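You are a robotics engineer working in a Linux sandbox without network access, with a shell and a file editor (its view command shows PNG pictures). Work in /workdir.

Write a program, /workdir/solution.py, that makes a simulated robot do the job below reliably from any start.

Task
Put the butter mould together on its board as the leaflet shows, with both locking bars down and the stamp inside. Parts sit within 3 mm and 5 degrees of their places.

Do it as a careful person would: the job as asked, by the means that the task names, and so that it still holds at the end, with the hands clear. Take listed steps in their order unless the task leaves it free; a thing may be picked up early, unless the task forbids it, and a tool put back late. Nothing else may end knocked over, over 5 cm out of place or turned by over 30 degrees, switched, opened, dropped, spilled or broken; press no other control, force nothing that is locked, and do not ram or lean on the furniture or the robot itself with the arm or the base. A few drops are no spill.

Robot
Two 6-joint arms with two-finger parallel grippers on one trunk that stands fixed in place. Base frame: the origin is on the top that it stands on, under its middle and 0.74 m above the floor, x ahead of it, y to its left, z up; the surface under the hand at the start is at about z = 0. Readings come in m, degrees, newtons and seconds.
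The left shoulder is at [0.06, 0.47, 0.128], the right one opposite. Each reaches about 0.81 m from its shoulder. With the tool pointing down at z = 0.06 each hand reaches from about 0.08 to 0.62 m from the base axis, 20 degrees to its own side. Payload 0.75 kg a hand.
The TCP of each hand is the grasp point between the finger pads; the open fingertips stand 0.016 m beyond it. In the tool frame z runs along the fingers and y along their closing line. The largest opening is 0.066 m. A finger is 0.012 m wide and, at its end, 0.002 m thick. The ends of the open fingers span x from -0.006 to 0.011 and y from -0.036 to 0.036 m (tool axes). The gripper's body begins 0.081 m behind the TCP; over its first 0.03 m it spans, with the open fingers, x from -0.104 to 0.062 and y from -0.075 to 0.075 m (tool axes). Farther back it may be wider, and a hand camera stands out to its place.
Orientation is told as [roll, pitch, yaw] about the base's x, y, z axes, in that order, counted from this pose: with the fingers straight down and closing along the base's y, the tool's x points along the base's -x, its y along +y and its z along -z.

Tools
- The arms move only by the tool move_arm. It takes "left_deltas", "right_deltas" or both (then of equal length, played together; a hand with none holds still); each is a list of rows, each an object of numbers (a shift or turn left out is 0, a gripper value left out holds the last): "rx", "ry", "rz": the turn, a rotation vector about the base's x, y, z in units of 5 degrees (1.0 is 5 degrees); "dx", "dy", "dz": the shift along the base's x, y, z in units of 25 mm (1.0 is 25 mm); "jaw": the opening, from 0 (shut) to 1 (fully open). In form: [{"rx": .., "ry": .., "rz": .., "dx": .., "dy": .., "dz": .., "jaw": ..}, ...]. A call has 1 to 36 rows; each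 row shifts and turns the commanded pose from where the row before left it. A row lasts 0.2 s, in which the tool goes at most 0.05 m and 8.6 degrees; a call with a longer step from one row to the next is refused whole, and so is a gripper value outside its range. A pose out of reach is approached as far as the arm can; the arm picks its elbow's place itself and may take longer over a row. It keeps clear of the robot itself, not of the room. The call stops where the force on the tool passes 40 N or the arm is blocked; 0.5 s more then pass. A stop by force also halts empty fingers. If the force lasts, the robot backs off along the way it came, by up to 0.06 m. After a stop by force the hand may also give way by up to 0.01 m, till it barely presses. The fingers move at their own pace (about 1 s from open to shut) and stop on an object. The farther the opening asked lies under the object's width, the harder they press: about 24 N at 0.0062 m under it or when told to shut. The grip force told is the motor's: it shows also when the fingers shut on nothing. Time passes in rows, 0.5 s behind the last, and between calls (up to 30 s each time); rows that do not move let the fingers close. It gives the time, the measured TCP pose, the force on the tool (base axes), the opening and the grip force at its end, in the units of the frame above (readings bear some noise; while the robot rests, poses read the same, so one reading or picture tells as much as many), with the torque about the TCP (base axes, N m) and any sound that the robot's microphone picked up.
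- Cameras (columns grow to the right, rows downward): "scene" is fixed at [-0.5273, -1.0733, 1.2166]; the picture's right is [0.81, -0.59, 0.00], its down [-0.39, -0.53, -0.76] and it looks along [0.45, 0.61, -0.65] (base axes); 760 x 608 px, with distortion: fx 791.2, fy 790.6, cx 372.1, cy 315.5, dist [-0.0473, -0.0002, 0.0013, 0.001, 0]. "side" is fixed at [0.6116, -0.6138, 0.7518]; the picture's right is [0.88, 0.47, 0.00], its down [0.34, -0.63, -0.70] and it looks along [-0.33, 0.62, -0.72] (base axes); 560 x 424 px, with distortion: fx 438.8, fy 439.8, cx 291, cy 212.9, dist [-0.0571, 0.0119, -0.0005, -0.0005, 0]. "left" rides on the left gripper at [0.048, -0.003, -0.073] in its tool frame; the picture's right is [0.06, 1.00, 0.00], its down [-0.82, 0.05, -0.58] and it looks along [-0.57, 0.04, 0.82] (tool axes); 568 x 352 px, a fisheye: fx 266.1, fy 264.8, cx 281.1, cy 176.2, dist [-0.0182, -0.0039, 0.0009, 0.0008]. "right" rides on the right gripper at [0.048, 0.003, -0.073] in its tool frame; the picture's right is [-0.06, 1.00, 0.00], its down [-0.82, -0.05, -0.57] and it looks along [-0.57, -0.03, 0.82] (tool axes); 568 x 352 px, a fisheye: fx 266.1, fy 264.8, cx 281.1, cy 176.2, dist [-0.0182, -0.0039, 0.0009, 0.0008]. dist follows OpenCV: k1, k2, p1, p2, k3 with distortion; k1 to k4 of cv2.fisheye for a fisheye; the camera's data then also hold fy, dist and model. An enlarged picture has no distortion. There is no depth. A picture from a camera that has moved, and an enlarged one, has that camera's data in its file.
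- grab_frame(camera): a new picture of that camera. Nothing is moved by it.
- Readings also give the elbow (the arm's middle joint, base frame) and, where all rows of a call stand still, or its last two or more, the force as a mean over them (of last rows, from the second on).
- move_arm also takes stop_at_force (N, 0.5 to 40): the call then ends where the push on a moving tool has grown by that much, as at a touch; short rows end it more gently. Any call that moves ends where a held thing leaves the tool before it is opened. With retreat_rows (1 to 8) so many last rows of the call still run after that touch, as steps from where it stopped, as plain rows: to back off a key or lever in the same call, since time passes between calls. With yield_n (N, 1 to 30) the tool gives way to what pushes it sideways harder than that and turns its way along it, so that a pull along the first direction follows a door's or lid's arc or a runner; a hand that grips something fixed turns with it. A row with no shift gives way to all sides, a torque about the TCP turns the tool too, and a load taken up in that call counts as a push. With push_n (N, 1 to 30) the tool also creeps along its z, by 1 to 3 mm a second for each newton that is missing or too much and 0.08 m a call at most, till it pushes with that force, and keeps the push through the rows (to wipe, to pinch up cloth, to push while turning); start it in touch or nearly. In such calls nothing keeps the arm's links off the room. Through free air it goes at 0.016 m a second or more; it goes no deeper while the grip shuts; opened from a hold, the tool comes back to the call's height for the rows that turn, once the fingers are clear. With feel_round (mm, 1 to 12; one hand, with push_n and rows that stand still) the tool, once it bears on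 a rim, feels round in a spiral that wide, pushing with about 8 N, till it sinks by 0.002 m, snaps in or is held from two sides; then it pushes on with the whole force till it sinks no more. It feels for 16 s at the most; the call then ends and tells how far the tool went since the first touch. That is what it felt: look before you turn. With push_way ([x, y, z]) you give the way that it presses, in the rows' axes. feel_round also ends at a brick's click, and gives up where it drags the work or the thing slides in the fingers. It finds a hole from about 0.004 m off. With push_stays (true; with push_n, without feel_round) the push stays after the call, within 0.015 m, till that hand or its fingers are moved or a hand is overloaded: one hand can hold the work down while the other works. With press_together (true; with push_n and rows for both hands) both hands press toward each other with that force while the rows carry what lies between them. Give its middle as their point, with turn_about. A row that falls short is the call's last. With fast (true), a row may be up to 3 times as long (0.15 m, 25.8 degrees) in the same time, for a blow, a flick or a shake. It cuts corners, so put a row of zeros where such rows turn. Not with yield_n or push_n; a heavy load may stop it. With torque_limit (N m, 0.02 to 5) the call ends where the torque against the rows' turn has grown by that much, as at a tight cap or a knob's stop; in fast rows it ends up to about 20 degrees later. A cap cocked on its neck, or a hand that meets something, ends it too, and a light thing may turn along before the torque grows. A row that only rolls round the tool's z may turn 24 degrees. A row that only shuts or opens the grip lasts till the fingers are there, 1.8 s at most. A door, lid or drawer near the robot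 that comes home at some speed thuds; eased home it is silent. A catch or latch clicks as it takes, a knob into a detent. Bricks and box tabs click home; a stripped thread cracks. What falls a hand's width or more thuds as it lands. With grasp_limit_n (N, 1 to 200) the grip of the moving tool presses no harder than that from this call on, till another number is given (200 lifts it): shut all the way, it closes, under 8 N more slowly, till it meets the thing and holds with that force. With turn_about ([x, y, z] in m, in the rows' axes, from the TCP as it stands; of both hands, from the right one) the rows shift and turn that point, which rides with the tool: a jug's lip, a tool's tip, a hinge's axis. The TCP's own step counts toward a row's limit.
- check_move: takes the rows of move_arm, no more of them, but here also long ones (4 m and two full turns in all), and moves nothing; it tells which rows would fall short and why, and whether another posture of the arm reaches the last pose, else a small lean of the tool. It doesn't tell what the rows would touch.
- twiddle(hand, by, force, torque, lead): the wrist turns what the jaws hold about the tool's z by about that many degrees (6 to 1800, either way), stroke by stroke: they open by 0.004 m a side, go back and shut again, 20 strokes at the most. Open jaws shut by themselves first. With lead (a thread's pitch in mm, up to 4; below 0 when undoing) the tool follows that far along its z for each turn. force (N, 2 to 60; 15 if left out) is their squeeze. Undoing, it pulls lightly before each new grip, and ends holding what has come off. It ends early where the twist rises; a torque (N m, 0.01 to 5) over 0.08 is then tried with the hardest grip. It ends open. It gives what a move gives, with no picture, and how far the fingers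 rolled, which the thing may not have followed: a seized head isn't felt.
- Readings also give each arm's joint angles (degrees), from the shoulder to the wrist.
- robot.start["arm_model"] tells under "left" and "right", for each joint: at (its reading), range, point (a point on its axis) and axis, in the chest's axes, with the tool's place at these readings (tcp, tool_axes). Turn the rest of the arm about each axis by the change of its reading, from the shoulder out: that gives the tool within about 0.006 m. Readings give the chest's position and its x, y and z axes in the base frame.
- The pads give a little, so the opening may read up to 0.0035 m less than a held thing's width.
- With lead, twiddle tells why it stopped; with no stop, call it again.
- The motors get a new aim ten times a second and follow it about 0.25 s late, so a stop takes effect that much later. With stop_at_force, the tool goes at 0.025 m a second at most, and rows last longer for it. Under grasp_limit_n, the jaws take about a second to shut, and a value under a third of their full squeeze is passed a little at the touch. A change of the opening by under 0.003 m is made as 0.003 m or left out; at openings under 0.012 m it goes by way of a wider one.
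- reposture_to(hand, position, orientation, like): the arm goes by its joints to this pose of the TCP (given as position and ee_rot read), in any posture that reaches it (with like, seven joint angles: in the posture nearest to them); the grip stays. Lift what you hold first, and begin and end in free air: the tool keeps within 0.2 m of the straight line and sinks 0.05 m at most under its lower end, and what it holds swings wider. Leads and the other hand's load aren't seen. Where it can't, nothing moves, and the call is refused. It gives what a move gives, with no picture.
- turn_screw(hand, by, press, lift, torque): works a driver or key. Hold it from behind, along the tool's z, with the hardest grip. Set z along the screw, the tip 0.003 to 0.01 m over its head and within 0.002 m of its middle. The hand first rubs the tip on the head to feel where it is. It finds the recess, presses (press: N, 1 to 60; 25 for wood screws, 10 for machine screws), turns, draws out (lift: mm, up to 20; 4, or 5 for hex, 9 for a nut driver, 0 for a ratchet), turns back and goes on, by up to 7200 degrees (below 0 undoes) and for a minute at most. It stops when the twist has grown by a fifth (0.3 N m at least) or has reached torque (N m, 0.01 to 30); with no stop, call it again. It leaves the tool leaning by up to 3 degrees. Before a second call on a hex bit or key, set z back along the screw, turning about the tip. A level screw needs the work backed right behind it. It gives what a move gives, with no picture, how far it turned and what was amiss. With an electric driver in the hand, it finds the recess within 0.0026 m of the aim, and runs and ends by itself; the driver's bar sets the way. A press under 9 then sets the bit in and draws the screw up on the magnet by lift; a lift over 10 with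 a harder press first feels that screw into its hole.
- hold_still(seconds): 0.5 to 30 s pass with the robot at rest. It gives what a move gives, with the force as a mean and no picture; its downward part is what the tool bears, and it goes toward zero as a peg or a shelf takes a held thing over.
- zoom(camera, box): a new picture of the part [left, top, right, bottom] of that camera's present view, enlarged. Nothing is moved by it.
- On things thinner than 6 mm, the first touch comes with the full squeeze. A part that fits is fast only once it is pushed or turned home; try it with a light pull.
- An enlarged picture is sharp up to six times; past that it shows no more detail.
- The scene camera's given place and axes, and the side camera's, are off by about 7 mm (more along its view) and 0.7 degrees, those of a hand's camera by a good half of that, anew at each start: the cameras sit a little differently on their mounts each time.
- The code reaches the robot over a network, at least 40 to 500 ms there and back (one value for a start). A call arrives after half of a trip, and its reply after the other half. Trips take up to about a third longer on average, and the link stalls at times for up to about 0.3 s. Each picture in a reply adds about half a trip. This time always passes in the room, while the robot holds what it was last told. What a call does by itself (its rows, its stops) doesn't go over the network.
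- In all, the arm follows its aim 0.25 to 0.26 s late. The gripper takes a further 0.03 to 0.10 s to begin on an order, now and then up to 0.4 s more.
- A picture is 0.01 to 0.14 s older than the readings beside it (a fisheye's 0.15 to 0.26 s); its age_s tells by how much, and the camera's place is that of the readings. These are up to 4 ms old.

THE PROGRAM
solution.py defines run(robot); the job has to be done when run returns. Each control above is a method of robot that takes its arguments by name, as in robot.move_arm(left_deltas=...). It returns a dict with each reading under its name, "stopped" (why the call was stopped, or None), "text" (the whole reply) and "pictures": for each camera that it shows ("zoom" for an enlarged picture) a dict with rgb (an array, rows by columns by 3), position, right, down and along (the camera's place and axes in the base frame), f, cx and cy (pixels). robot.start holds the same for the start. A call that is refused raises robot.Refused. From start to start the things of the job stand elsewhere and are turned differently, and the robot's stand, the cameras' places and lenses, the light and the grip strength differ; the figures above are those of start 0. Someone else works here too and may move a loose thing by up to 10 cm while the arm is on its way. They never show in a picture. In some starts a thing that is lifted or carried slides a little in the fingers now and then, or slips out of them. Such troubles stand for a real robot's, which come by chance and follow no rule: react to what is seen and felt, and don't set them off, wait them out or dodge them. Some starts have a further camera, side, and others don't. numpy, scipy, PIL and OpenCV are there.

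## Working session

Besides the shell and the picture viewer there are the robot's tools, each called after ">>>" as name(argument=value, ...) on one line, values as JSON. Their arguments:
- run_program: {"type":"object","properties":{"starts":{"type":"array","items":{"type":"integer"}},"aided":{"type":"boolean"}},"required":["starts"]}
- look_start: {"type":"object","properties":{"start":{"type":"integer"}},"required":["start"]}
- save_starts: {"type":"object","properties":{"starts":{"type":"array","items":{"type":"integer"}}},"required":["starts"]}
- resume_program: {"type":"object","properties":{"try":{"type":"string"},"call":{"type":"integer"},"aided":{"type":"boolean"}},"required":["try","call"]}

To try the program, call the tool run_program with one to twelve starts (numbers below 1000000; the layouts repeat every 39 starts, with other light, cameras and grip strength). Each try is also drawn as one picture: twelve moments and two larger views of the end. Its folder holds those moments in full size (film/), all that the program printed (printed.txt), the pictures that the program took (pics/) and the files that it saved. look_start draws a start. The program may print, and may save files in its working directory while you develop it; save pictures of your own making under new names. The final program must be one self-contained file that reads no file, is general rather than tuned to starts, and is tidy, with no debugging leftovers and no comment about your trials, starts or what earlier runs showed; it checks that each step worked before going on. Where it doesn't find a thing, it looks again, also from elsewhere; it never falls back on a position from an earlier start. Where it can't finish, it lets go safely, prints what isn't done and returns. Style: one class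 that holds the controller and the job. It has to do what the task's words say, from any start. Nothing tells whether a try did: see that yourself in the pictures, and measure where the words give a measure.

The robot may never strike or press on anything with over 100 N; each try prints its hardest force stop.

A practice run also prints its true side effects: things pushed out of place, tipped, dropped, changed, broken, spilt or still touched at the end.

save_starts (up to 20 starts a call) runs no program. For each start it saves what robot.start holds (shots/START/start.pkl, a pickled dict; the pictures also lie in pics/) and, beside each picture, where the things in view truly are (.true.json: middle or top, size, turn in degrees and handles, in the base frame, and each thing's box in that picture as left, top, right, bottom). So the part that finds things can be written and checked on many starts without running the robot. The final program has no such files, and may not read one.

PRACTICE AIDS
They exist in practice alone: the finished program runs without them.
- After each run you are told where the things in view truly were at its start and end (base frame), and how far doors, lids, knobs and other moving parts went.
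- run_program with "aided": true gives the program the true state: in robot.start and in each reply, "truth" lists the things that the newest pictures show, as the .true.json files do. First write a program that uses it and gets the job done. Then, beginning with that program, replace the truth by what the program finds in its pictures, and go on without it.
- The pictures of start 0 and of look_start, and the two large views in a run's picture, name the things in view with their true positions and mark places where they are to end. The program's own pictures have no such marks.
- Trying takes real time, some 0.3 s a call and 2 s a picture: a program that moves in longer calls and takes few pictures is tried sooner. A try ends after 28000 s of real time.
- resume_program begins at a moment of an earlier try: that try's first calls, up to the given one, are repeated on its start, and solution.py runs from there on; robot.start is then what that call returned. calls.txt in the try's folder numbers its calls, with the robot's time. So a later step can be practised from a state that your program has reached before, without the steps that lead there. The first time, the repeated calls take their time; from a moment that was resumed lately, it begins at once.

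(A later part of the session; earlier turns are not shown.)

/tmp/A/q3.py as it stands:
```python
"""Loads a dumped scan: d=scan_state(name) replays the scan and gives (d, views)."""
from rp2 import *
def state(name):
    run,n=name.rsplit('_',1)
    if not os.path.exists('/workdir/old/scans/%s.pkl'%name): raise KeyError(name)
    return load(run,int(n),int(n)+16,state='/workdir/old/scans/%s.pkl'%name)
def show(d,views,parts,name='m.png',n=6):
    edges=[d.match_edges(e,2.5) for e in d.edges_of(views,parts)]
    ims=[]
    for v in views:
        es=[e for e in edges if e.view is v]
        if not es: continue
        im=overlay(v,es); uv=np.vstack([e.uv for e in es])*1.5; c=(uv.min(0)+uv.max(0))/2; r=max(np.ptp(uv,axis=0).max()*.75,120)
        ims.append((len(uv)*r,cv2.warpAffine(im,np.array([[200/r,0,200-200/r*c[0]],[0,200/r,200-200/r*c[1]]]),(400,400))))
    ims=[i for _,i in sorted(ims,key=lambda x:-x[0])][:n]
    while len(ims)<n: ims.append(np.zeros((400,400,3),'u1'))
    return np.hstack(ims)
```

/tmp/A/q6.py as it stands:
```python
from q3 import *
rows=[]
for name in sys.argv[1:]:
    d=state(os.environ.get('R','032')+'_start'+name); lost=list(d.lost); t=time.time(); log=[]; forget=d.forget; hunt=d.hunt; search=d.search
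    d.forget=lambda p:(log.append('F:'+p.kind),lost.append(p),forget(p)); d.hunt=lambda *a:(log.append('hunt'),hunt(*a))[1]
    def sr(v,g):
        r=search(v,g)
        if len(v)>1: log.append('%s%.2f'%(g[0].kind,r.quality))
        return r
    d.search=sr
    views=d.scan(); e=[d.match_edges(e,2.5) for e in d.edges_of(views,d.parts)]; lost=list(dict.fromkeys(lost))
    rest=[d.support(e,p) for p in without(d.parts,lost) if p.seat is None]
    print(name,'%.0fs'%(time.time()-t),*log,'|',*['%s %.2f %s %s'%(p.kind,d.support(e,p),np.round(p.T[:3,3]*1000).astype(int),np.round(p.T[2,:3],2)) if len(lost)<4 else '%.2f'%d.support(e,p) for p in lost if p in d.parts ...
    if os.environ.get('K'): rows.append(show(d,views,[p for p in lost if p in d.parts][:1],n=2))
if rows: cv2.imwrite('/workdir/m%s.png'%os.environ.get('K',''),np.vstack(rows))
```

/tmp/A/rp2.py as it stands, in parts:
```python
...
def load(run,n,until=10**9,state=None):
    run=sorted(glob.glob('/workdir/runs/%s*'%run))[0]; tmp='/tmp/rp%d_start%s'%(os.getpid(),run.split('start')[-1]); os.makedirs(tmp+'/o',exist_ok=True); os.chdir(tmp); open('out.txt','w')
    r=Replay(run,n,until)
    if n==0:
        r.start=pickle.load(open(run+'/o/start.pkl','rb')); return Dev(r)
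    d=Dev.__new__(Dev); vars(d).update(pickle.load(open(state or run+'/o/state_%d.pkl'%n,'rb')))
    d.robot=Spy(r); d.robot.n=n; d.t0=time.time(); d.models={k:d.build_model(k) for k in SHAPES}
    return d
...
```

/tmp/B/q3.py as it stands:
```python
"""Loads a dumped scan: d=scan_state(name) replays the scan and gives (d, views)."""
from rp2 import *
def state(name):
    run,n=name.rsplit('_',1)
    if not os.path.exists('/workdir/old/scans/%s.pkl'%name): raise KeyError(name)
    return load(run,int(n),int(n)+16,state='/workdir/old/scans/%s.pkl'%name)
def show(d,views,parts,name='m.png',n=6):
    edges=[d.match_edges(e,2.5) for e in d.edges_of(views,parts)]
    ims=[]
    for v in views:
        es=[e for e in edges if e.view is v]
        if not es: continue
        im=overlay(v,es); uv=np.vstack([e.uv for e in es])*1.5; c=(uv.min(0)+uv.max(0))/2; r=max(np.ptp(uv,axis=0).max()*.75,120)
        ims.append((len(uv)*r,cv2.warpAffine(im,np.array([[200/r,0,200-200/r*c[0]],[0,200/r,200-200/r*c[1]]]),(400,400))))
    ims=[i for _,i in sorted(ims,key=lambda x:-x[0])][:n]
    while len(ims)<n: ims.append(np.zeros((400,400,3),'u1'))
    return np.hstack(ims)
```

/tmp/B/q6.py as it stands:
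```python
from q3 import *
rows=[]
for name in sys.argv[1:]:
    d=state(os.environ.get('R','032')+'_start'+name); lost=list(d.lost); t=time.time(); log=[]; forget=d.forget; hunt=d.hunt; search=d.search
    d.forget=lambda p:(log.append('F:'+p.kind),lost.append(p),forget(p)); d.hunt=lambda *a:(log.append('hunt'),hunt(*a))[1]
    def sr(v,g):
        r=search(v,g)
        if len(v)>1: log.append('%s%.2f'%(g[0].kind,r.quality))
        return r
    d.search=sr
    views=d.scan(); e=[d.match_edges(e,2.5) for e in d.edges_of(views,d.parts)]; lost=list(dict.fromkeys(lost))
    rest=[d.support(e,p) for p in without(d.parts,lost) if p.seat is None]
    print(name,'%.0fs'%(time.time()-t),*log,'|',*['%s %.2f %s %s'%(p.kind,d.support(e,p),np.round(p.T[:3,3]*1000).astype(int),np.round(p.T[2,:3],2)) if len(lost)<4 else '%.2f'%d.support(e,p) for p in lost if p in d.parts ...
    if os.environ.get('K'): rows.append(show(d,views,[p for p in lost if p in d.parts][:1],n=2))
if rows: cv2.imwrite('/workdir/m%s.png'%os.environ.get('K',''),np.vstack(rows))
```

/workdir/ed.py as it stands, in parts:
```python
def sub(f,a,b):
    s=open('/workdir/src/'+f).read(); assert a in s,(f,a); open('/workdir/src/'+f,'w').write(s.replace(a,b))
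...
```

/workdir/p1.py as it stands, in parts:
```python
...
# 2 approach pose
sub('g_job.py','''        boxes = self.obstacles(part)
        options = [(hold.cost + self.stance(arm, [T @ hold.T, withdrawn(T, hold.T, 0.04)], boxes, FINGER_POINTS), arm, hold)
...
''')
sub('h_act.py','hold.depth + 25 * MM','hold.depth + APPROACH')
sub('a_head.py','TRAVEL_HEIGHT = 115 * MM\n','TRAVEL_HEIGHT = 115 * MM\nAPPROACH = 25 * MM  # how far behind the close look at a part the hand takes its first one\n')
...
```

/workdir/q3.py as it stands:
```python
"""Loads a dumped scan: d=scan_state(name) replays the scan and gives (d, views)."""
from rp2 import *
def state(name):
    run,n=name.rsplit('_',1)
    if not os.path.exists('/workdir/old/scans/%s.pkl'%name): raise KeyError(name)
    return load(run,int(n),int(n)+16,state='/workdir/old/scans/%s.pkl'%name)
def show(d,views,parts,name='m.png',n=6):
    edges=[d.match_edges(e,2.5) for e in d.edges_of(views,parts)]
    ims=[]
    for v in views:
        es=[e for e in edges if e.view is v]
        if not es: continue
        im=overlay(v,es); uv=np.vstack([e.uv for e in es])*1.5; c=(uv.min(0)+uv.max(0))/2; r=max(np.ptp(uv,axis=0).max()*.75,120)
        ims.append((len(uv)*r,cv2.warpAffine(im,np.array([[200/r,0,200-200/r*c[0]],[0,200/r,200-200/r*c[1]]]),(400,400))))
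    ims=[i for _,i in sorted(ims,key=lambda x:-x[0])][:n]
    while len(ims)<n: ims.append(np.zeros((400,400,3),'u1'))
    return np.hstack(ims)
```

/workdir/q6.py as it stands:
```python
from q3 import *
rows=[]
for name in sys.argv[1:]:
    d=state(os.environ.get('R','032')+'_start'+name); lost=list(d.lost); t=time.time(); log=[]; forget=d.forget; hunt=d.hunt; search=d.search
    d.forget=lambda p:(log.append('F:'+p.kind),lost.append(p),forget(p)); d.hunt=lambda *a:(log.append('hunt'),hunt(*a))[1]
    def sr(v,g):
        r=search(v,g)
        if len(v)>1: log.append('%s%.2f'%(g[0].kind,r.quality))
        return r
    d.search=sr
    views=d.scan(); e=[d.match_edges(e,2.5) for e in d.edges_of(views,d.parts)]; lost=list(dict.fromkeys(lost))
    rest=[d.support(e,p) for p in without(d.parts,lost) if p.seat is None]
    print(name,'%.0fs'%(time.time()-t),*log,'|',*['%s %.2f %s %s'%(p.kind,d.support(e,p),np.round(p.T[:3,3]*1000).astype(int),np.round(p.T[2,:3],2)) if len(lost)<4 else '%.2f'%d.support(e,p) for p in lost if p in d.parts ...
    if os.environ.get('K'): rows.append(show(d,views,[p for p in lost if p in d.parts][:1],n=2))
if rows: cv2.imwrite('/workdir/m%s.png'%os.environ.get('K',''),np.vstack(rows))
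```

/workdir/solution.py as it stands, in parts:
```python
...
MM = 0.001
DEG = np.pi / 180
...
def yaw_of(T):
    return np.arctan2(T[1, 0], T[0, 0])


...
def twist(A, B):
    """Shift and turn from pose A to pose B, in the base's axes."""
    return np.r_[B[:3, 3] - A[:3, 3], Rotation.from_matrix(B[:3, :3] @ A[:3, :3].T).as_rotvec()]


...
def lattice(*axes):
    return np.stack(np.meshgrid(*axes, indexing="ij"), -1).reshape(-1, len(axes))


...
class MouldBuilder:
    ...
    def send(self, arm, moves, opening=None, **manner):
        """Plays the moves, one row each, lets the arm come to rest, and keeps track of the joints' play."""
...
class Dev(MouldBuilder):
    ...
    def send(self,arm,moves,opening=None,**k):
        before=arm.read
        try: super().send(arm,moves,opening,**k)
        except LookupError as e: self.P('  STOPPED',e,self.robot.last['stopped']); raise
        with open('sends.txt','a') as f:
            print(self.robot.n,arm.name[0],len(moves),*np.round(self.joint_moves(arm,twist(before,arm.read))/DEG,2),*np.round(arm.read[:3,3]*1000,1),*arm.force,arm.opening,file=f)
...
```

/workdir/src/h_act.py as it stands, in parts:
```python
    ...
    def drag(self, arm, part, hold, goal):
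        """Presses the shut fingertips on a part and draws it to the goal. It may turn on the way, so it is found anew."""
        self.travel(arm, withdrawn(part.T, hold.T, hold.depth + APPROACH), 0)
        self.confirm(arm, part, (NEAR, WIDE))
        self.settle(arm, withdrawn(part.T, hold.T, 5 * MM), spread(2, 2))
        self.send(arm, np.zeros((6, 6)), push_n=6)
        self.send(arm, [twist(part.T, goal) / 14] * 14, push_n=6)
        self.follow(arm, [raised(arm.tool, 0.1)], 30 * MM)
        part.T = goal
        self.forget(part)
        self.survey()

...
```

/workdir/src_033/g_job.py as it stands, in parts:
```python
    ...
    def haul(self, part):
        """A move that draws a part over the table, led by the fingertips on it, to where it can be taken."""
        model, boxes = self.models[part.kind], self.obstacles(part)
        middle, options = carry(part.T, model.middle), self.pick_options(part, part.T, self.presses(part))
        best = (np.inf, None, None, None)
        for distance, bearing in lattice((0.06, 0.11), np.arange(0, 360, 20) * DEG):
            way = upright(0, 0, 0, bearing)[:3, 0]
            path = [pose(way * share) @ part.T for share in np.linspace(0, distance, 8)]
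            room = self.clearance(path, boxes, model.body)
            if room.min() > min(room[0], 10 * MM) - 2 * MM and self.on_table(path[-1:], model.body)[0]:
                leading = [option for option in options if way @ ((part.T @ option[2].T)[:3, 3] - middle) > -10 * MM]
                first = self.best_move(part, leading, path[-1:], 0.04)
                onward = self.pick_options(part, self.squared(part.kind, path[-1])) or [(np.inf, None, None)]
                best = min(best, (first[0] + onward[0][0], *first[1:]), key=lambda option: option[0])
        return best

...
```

```bash
sleep 30; cd /tmp; python3 - <<'E'
import re
A={};B={}
for D,f in((A,'/tmp/A/res.txt'),(B,'/tmp/B/res.txt')):
    for l in open(f).read().split('\n')[13:]:
        if l: D[l.split()[0]]=l
for k in A:
    if k in B and ('hunt' in A[k] or 'hunt' in B[k]):
        f=lambda l:'%dh '%l.count('hunt')+re.sub(r'\s+',' ',l.split('|')[1])[:75]
        print(k,f(A[k]),'  ==>  ',f(B[k]))
E
pgrep -fa q6.py | wc -l
```

```text
201_0115 1h  side 0.98 [311 63 14] [0.13 0.07 0.99]    ==>   1h  side 0.98 [311 63 14] [0.13 0.07 0.99] 
201_0883 5h  end 0.93 [335 -60 18] [0.01 1. 0. ]    ==>   1h  end 0.93 [335 -60 18] [-0.01 -1. 0. ] 
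201_0897 1h  end 0.95 [335 -60 18] [ 0.01 1. -0. ]    ==>   1h  end 0.95 [ 355 -108 18] [ 0.01 -1. 0. ] 
201_0911 2h  end 0.92 [335 -60 18] [-0.01 -1. -0. ]    ==>   1h  end 0.92 [335 -60 18] [-0.01 -1. -0. ] 
202_0131 1h  side 0.98 [123 286 7] [-0. -0.92 0.39]    ==>   1h  side 0.98 [123 286 7] [-0. -0.92 0.39] 
202_0261 2h  side 0.96 [ 67 195 11] [-0.03 0.98 0.21]    ==>   1h  side 0.96 [ 67 195 11] [-0.03 0.98 0.21] 
202_0283 5h  side 0.89 [ 80 224 8] [0. 0.97 0.25]    ==>   5h  side 0.89 [ 80 224 8] [0. 0.97 0.25] 
202_0297 5h  side 0.98 [ 80 224 8] [0. 0.97 0.25]    ==>   4h  side 0.98 [ 80 224 8] [0. 0.97 0.25] 
202_0324 5h  side 0.91 [ 97 176 30] [-0.07 -1. -0.03]    ==>   5h  side 0.91 [ 97 176 30] [-0.07 -1. -0.03] 
202_0339 5h  side 0.91 [ 97 175 30] [-0.07 -1. -0.02]    ==>   5h  side 0.91 [ 97 175 30] [-0.07 -1. -0.02] 
202_0354 5h  side 0.93 [ 97 175 30] [-0.07 -1. -0.02]    ==>   4h  side 0.93 [ 97 175 30] [-0.07 -1. -0.02] 
205_0077 5h  side 0.95 [396 63 30] [-0. 1. 0.01]    ==>   5h  side 0.95 [396 63 30] [-0. 1. 0.01] 
205_0091 5h  side 0.94 [396 63 29] [-0. 1. 0.]    ==>   1h  side 0.94 [396 63 29] [-0. 1. 0.] 
205_0105 1h  side 0.94 [395 63 29] [0. 1. 0.01]    ==>   1h  side 0.94 [395 63 29] [0. 1. 0.01] 
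206_0069 2h  side 0.91 [356 73 22] [-0. -0. 1.] stamp 0.97 [ 90 287 0] [-0. 0. 1.]    ==>   2h  side 0.91 [356 73 22] [-0. -0. 1.] stamp 0.97 [ 90 287 0] [-0. 0. 1.] 
206_0083 5h  side 0.91 [356 73 22] [-0. -0. 1.] stamp 0.99 [ 89 287 0] [-0. -0. 1.]    ==>   5h  side 0.91 [356 73 22] [-0. -0. 1.] stamp 0.99 [ 89 287 0] [-0. -0. 1.] 
206_0099 13h  side 0.91 [356 73 22] [-0. -0. 1.] stamp 0.96 [ 90 287 0] [ 0. -0. 1.]    ==>   11h  side 0.91 [356 73 22] [-0. -0. 1.] stamp 0.96 [ 90 287 0] [ 0. -0. 1.] 
206_0183 5h  LOST side    ==>   5h  side 0.89 [356 73 22] [-0. -0.01 1. ] 
206_0197 5h  side 0.91 [356 73 22] [-0. -0. 1.]    ==>   5h  side 0.91 [356 73 22] [-0. -0. 1.] 
206_0211 5h  side 0.90 [356 72 22] [-0. -0. 1.]    ==>   5h  side 0.90 [356 72 22] [-0. -0. 1.] 
206_0289 5h  LOST side    ==>   5h  side 0.89 [356 73 22] [-0. -0.01 1. ] 
206_0303 1h  side 0.91 [356 72 22] [-0. -0. 1.]    ==>   1h  side 0.91 [356 72 22] [-0. -0. 1.] 
206_0317 5h  side 0.90 [357 72 22] [-0. -0. 1.]    ==>   5h  side 0.90 [357 72 22] [-0. -0. 1.] 
206_0395 4h  side 0.91 [358 73 22] [-0. -0. 1.]    ==>   1h  side 0.91 [358 73 22] [-0. -0. 1.] 
206_0409 2h  side 0.91 [358 73 22] [-0. -0. 1.]    ==>   2h  side 0.91 [358 73 22] [-0. -0. 1.] 
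206_0423 5h  side 0.90 [358 72 22] [-0. -0. 1.]    ==>   5h  side 0.90 [358 72 22] [-0. -0. 1.] 
206_0483 5h  side 0.87 [358 72 22] [-0. -0. 1.]    ==>   5h  side 0.87 [358 72 22] [-0. -0. 1.] 
206_0497 3h  side 0.91 [357 73 22] [-0. -0. 1.]    ==>   2h  side 0.91 [357 73 22] [-0. -0. 1.] 
206_0511 2h  side 0.91 [358 72 22] [-0. -0. 1.]    ==>   1h  side 0.91 [358 72 22] [-0. -0. 1.] 
206_0530 5h  LOST side    ==>   5h  LOST side 
206_0545 5h  LOST side    ==>   5h  LOST side 
206_0560 5h  LOST side    ==>   5h  LOST side 
207_0199 5h  end 0.93 [292 -96 16] [-0.33 -0.92 0.2 ]    ==>   5h  end 0.93 [292 -96 16] [-0.33 -0.92 0.2 ] 
207_0217 5h  end 0.91 [ 302 -147 26] [ 0.32 -0.93 -0.18]    ==>   5h  end 0.91 [ 302 -147 26] [-0.32 0.93 -0.18] 
207_0236 5h  end 0.91 [ 302 -147 26] [ 0.32 -0.93 -0.18]    ==>   5h  end 0.91 [ 302 -147 26] [ 0.32 -0.93 -0.18] 
208_0397 5h  bar 0.87 [189 43 62] [-0. -0.59 0.81]    ==>   5h  bar 0.87 [189 43 62] [-0. -0.59 0.81] 
208_0411 5h  bar 0.85 [188 44 62] [0.01 0.59 0.81]    ==>   5h  bar 0.79 [188 43 63] [0.03 0.59 0.81] 
208_0425 5h  bar 0.87 [188 44 62] [-0. -0.59 0.81]    ==>   5h  bar 0.87 [188 44 62] [-0. -0.59 0.81] 
211_0055 5h  side 0.98 [276 94 8] [-0. 1. -0.] bar 0.81 [275 -25 8] [ 0. -1. 0.]    ==>   5h  side 0.98 [276 94 8] [-0. 1. -0.] bar 0.81 [275 -25 8] [ 0. -1. 0.] 
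211_0079 1h  side 0.97 [443 182 22] [ 0. -0. 1.]    ==>   1h  side 0.97 [443 182 22] [ 0. -0. 1.] 
211_0093 2h  side 0.97 [442 181 22] [ 0. -0. 1.]    ==>   2h  side 0.97 [442 181 22] [ 0. -0. 1.] 
1
```

```bash
cd /workdir; python3 - <<'E'
from ed import *
sub('g_job.py','''lattice((0.06, 0.11), np.arange(0, 360, 20) * DEG):''','''lattice((0.06, 0.11, 0.19), yaw_of(self.board.T) + np.arange(0, 360, 20) * DEG):''')
sub('g_job.py','''np.linspace(0, distance, 8)]''','''np.arange(0, distance + MM, 0.01)]''')
sub('g_job.py','''(first[0] + onward[0][0], *first[1:])''','''(first[0] + onward[0][0] + 20 * distance, *first[1:])''')
sub('h_act.py','''        self.send(arm, [twist(part.T, goal) / 14] * 14, push_n=6)
''','''        count = int(np.linalg.norm(twist(part.T, goal)) / (7 * MM))
        self.send(arm, [twist(part.T, goal) / count] * count, push_n=6)
''')
E
cat > src/dev_exp12.py <<'E'
_plan=Dev.plan
def plan(self,kind):
    if self.robot.n==320:
        [p for p in self.parts if p.kind=='end' and p.seat is None][0].T=self.board.T@pickle.load(open('/workdir/old/rel202.pkl','rb'))
    return _plan(self,kind)
Dev.plan=plan
E
python3 build.py dev_exp12.py "RESUME=('033_start202',320)" "SETBACKS=8"; tail -3 solution.py
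```

```text
CHEAT=False
RESUME=('033_start202',320)
SETBACKS=8
```

```bash
cd /workdir; ls; cat /tmp/bash_jobs.1000/fc7dc47b1fab/stdout | tail -30; wc -l src/*.py; tail -40 solution.py
```

```text
a.txt
b.txt
build.py
dbg.py
e1.py
e2.py
e3.py
e4.py
ed.py
fit31.pkl
harness.py
lay.py
lay0.png
lay1.png
lib.py
m.png
m0.png
m1.png
m2.png
mc.py
mc1.pkl
mc1.txt
mc2.pkl
mc2.txt
mc3.py
meas.py
mont.py
old
p1.py
pics
pr.pkl
pr1.py
pr2.py
pr3.py
pr4.py
pr5.py
pr6.py
pr7.py
q1.py
q10.py
q11.py
q12.py
q13.py
q2.py
q3.py
q4.py
q5.py
q6.py
q7.py
q8.py
q9.py
r5.sh
r6.sh
rp.py
rp2.py
runs
sag.py
shots
sol_034.py
solution.py
src
src_013
src_022
src_029
src_032
src_033
st.sh
start0
stat1.py
sv.py
t1.py
t10.py
t11.py
t12.py
t13.py
t14.py
t15.py
t2.py
t3.py
t4.py
t5.py
t6.py
t7.py
t8.py
t9.py
tl.py
tl2.py
vis.py
vs.py
  107 /tmp/A/res.txt
  107 /tmp/B/res.txt
  214 total
   197 src/a_head.py
    34 src/b_init.py
   256 src/c_vision.py
   258 src/d_motion.py
   117 src/dev.py
    46 src/dev_exp1.py
    18 src/dev_exp10.py
    15 src/dev_exp11.py
     6 src/dev_exp12.py
    66 src/dev_exp2.py
    13 src/dev_exp3.py
    20 src/dev_exp4.py
    23 src/dev_exp5.py
    51 src/dev_exp6.py
    17 src/dev_exp7.py
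    20 src/dev_exp8.py
    23 src/dev_exp9.py
    99 src/e_look.py
   287 src/f_survey.py
   148 src/g_job.py
   257 src/h_act.py
  1971 total
    def find_in_seat(self,side,views):
        a=tilt_of(side.seat); super().find_in_seat(side,views)
        if side.kind=='stamp': self.P('INSEAT',fmt(gap(self.board.T@self.own_seat(side),side.T)))
        if abs(a-tilt_of(side.seat))>.01: self.P('LEAN',tilt_of(side.seat)/DEG,fmt(gap(self.board.T@self.own_seat(side),side.T)))
    def straighten(self,side):
        self.P('STRAIGHTEN'); super().straighten(side)
    def forget(self,part):
        self.P('FORGET',part.kind,np.round(part.T[:3,3],3)); super().forget(part)
_plan=Dev.plan
def plan(self,kind):
    if self.robot.n==320:
        [p for p in self.parts if p.kind=='end' and p.seat is None][0].T=self.board.T@pickle.load(open('/workdir/old/rel202.pkl','rb'))
    return _plan(self,kind)
Dev.plan=plan

KEEP=False
RESUME=None
SETBACKS=8
VERBOSE=False
def run(robot):
    if RESUME:
        d=Dev.__new__(Dev); vars(d).update(pickle.load(open('/workdir/runs/%s/o/state_%d.pkl'%RESUME,'rb'))); os.makedirs('o',exist_ok=True)
        d.robot=Spy(robot); d.robot.n=RESUME[1]; d.t0=time.time(); d.models={k:d.build_model(k) for k in SHAPES}; d.find_mount=lambda arm:None
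        first=[1]; survey=d.survey; back=d.draw_back
        d.draw_back=lambda:None if d.robot.n==RESUME[1] else back()
        d.survey=lambda:None if d.robot.n==RESUME[1] and not d.lost else survey()
    else: d=Dev(robot)
    def say(*a,**k):
        if 'file' not in k: d.P('SAY',*a)
        builtins.print(*a,**k)
    globals()['print']=say
    try:
        if CHEAT: d.cheat()
        d.job()
    except Exception:
        d.P(traceback.format_exc()); print(traceback.format_exc()[-600:])
    d.P('END sim',d.robot.last['t'],'robot wall',d.robot.wall)
CHEAT=False
RESUME=('033_start202',320)
SETBACKS=8
```

>>> resume_program(try="033_start202", call=320)

```text
start 202: the program ran to its end; ended at 1181 s after 488 calls; force stops 0; side effects: none; picture: runs/037_start202/film.png
truly, at the start (base frame, m): mould board middle [0.162, 0.08, 0.011], turned -89.0 degrees; grooved mould side middle [-0.127, 0.076, 0.03], turned 54.0 degrees; mould end middle [0.045, -0.119, 0.026], turned -65.0 degrees; notched locking bar middle [0.225, -0.379, 0.014], turned 25.0 degrees; grooved mould side middle [0.279, 0.2, 0.03], turned -83.0 degrees; mould end middle [-0.044, -0.269, 0.026], turned -77.0 degrees; notched locking bar middle [0.193, -0.148, 0.014], turned 16.0 degrees; butter stamp middle [0.009, 0.218, 0.042], turned -102.0 degrees; mould leaflet middle [0.439, -0.018, 0.133], turned -89.0 degrees
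truly, at the end (base frame, m): mould board middle [0.161, 0.082, 0.011], turned -88.0 degrees; grooved mould side middle [0.199, 0.084, 0.044], turned 92.0 degrees; mould end middle [0.159, 0.139, 0.048], turned 92.0 degrees; notched locking bar middle [0.158, 0.166, 0.07], turned 92.0 degrees; grooved mould side middle [0.123, 0.082, 0.044], turned -88.0 degrees; mould end middle [0.162, 0.026, 0.048], turned 92.0 degrees; notched locking bar middle [0.163, -0.001, 0.07], turned -88.0 degrees; butter stamp middle [0.16, 0.084, 0.064], turned -88.0 degrees
Looking again: the bar slipped out of the fingers.
Looking again: the bar slipped out of the fingers.
The mould is put together.
```

```bash
cd /workdir; grep -v -E "^(look|step)" runs/037_start202/out.txt | cut -c1-200 | head -80
```

```text
 320    5 PLAN end left lean 0>0 up [0.   1.   0.01] [ 0. 22. 26.] from [0.189 0.134] to [0.186 0.244 0.028] DRAG
 324   14   look l 2 d [ -0.62  -1.30  -1.72 | -0.67   0.77   0.48]  bo0.99 si0.96 en0.82 si0.97 en0.85 st1.00
 328   24 FORGET end [0.186 0.244 0.028]
 340   59 SCAN llssssrrxxxx lost [] bo(162,77,92) ba(225,-383,115) ba(193,-152,106) st(10,214,77) en(186,214,-88 up[ 0.49  0.87 -0.01])
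 340   61 PLAN end left lean 11>50 up [ 0.49  0.87 -0.01] [-10.   8.  26.] from [0.186 0.214] to [-0.12  -0.168  0.035] RELAY
 344   80   look l 2 d [  1.48   2.65   0.86 | -0.40   0.09  -0.16]  bo0.90 si0.96 en0.79 st0.87 si0.96 en1.00
 346   82   look l 1 d [  0.09  -0.13  -0.17 |  0.02  -0.02   0.00]  bo1.00 si0.93 st0.25 si0.90 en1.00
 350   86   look l 2 d [ -0.07   0.12   0.15 | -0.03  -0.00  -0.05]  bo1.00 si0.95 si0.95 en0.99 en0.86 st0.93
 357   95   look l 2 d [ -0.10  -0.04  -0.14 | -0.04   0.03   0.05] grip [  0.08   0.08  -0.16 | -0.04   0.11  -0.24] bo0.08 si0.98 st0.85 si0.96 en*0.98 en0.86
 364  116   look l 4 d [  4.57  -5.94   2.45 | -0.81  -0.80   0.62] grip [ -0.22  -0.83  -0.12 |  0.08   0.06   0.28] en*0.94
 369  121   look l 4 d [ -0.00  -0.02  -0.00 |  0.00  -0.04   0.01] grip [ -0.02   0.02  -0.03 | -0.01   0.02   0.07] en*0.94
 376  130 SETDOWN [ 1.    -0.005 -0.   ] low 0.3 [1.7 3.7 4.9]
 381  136   look l 2 d [ -0.02   0.26  -0.07 |  0.06  -0.05  -0.00]  en1.00
 381  139 PLAN end right lean 42>48 up [ 1. -0.  0.] [ 0.  0. 38.] from [-0.121 -0.169] to [-0.192  0.112  0.   ] RELAY
 389  161   look r 2 d [  4.17   1.06   1.52 |  0.18  -0.27  -0.06]  bo0.96 en1.00
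 391  163   look r 1 d [  0.04  -0.03   0.06 | -0.02   0.02  -0.03]  bo0.97 en1.00
 395  167   look r 2 d [ -0.06   0.05  -0.08 | -0.01  -0.06   0.06]  bo0.98 en1.00
 400  175   look r 2 d [ -0.34   0.01   1.30 | -0.04   0.22   0.02] grip [ -0.53   0.30  -0.45 | -0.08   0.97   0.26] bo0.98 en*1.00
 406  190   look r 4 d [ -1.92   0.55  -1.41 | -0.08   0.26   0.02] grip [ -0.06  -0.06  -0.63 |  0.15  -1.19  -0.11] st0.89 en*0.98 bo0.98
 411  196   look r 4 d [ -0.08  -0.05  -0.36 |  0.03   0.00   0.09] grip [ -0.03  -0.05  -0.02 | -0.04   0.01   0.01] st0.89 en*0.99 bo0.97
 418  207 SETDOWN [-0.006 -0.003  1.   ] low 1.1 [-0.4  0.   4.1]
 423  213   look r 2 d [  0.06  -0.13  -0.79 |  0.05  -0.21  -0.05]  st0.87 en1.00 bo0.95
 423  213 PLAN end left lean 0>0 up [-0. -0.  1.] [ 0.  0. 38.] from [-0.192  0.114] to [0.16  0.133 0.022] 
 431  232   look l 2 d [ -0.33   0.72   1.22 |  0.33   0.61  -0.06]  bo1.00 st1.00 en1.00
 433  235   look l 1 d [ -0.03   0.01   0.08 |  0.07  -0.01   0.00]  en1.00
 438  242   look l 2 d [ -0.19  -0.22   0.36 | -0.13  -0.00  -0.02] grip [ -0.42   1.05  -7.57 |  0.12   0.46  -0.03] en*0.93 bo0.95 st1.00
 442  250   look l 2 d [ -2.32   0.47  -2.72 |  0.19   0.78  -0.02] grip [ -0.08   0.04  -1.29 | -0.05   1.05   0.10] bo1.00 si0.88 en0.85 st1.00 si0.96 en*0.79 ba1.00
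 447  256   look l 4 d [ -0.36  -0.36   0.36 |  0.05  -0.16  -0.08] grip [ -0.08   0.42   1.44 |  0.50  -1.02  -0.09] bo0.98 si0.92 en0.90 si0.97 en*0.95 ba0.99 st1.00
 447  256    step end to 58.500 [ -2.34   0.63  72.54 | -0.07   8.27  -0.64] load 0.0 
 448  258    step end to 58.500 [ -1.80   0.38  67.72 |  0.09   7.49  -0.11] load 0.0 
 449  260    step end to 58.500 [ -1.38  -0.45  62.51 | -0.22   7.02   0.18] load 0.2 
 450  261    step end to 58.500 [ -1.44  -0.24  60.32 | -0.21   7.03   0.12] load 0.4 
 451  262    step end to 58.500 [ -1.41   0.01  58.55 | -0.20   6.95   0.05] load -0.7 
 451  262    step end to 53.500 [ -1.41   0.01  58.55 | -0.20   6.95   0.05] load -0.7 
 452  264    step end to 53.500 [ -1.45   0.30  56.86 | -0.20   6.96   0.08] load -0.1 
 453  265    step end to 53.500 [ -1.45   0.07  54.37 | -0.11   6.98   0.11] load 0.1 
 453  265    step end to 50 [ -1.45   0.07  54.37 | -0.11   6.98   0.11] load 0.1 
 454  267    step end to 50 [ -0.02   0.17  53.16 | -0.22   6.96   0.72] load 0.5 
 455  268    step end to 50 [  0.07  -0.36  49.77 | -0.28   6.99   0.39] load 0.1 
 456  274    step end to 50 [  0.18  -0.55  49.56 | -0.38   6.99   0.40] load -0.6 
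 457  276    step end to 50 [  1.02  -0.05  48.57 | -0.22   7.01  -0.08] load -0.4 
 457  276    step end to 45 [  1.02  -0.05  48.57 | -0.22   7.01  -0.08] load -0.4 
 458  278    step end to 45 [  1.48  -1.02  47.07 | -0.26   7.01   0.14] load -0.3 
 459  280    step end to 45 [  1.78  -0.64  45.35 | -0.47   7.12   0.09] load -0.3 
 459  280    step end to 36 [  1.78  -0.64  45.35 | -0.47   7.12   0.09] load -0.3 
 460  283    step end to 36 [  1.23   0.61  42.11 |  0.22   4.79   0.03] load 0.7 
 461  286    step end to 36 [  0.91   0.61  39.12 |  0.31   2.35  -0.00] load -1.0 
 462  288    step end to 36 [  0.47   0.76  37.68 |  0.34   0.69  -0.04] load -0.7 
 463  290    step end to 36 [ -0.34   1.15  35.96 |  0.38   0.11   0.07] load 0.5 
 463  290    step end to 0 [ -0.34   1.15  35.96 |  0.38   0.11   0.07] load 0.5 
 464  292    step end to 0 [ -0.77   1.15  30.57 |  0.57   0.16   0.16] load 0.3 
 465  295    step end to 0 [ -0.79   0.77  23.91 |  0.13   0.29   0.37] load -0.7 
 466  297    step end to 0 [ -0.68   0.80  18.28 |  0.21   0.43   0.46] load 0.2 
 467  298    step end to 0 [ -0.07   1.04  13.15 |  0.43   0.29   0.14] load 0.2 
 468  300    step end to 0 [ -0.68   0.69   7.12 |  0.37   0.43   0.74] load 0.5 
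 469  302    step end to 0 [  0.03   0.64   4.09 |  0.34   0.18  -0.02] load 0.2 
 470  304    step end to 0 [  0.05   0.32   2.89 |  0.43   0.19   0.10] load 0.7 
 471  306    step end to 0 [ -0.15   0.22   1.20 |  0.53   0.21   0.03] load -0.3 
 472  308    step end to 0 [ -0.07   0.08   0.62 |  0.44   0.12   0.03] load 6.4 
 472  308 WORK end True calls 25
 475  313   look l 2 d [ -0.99   0.28  -0.41 | -0.00   0.14  -0.04] grip [  0.28  -0.45  -0.59 | -0.49  -0.09   0.04] bo0.96 si1.00 en0.76 si0.98 en*1.00 st0.67
 475  313 RELEASE [ -0.67  -0.50  -0.53 | -0.94  -0.17   0.03] [-0.4  2.6 13.3] board [161.8  76.8]
 480  322   look l 2 d [  0.81  -0.47   0.23 | -0.02  -0.12  -0.01]  bo0.98 si0.94 en0.85 st1.00 si0.97 en0.98
 480  322 PLAN bar right lean 0>0 up [ 0. -0.  1.] [ 0.  0. 25.] from [ 0.193 -0.152] to [ 0.163 -0.005  0.056] 
 486  334   look r 2 d [  0.77  -2.11   0.34 | -0.12  -0.02   0.19]  bo1.00 si0.92 en0.96 ba1.00 si0.88
 488  337   look r 1 d [  0.09   0.11   0.18 |  0.06   0.03  -0.05]  bo0.96 ba1.00 si0.75 si0.58
 495  348   look r 2 d [ -0.01   0.10  -0.09 | -0.06  -0.03   0.00] grip [ -0.01   0.48   0.11 | -0.02  -0.42  -0.31] bo0.92 si0.68 ba*0.94 en0.90
 499  361   look r 2 d [ -2.00   1.38  -0.33 |  0.06   0.25   0.05] grip [ -0.44  -0.07  -0.44 |  0.10   1.00  -0.02] bo1.00 si0.93 en0.86 si0.96 en0.60 ba*0.63
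 504  372   look r 4 d [ -0.31   0.23   0.01 |  0.10  -0.15  -0.08] grip [  0.33  -0.24   1.07 | -0.50  -0.55   0.00] bo1.00 si0.98 en0.97 si0.97 en0.92 ba*0.88
 504  372    step bar to 17 [  1.24   0.95  26.85 |  0.93   6.66   0.11] load 0.0 
 505  374    step bar to 17 [  3.15  -0.79  23.09 |  0.20   6.27   0.45] load 0.0 
 506  376    step bar to 17 [  3.16  -0.38  21.39 |  0.20   6.27   0.45] load 0.2 
 507  377    step bar to 17 [  3.23   0.57  19.20 |  0.29   6.17   0.44] load -0.7 
 508  380    step bar to 17 [  1.67  -0.30  17.78 |  0.02   6.28   0.15] load 0.7 
 508  380    step bar to 15 [  1.67  -0.30  17.78 |  0.02   6.28   0.15] load 0.7 
 509  382    step bar to 15 [  1.26  -0.32  16.67 | -0.08   6.29   0.06] load 1.4 
 510  384    step bar to 15 [  0.72  -0.12  14.39 |  0.12   6.18   0.04] load 0.1 
 510  384    step bar to 12 [  0.72  -0.12  14.39 |  0.12   6.18   0.04] load 0.1 
 511  385    step bar to 12 [  0.17  -0.39  12.78 | -0.08   6.29   0.15] load 1.0 
 512  387    step bar to 12 [ -0.56  -0.04  12.28 |  0.00   6.18   0.24] load 1.4 
```

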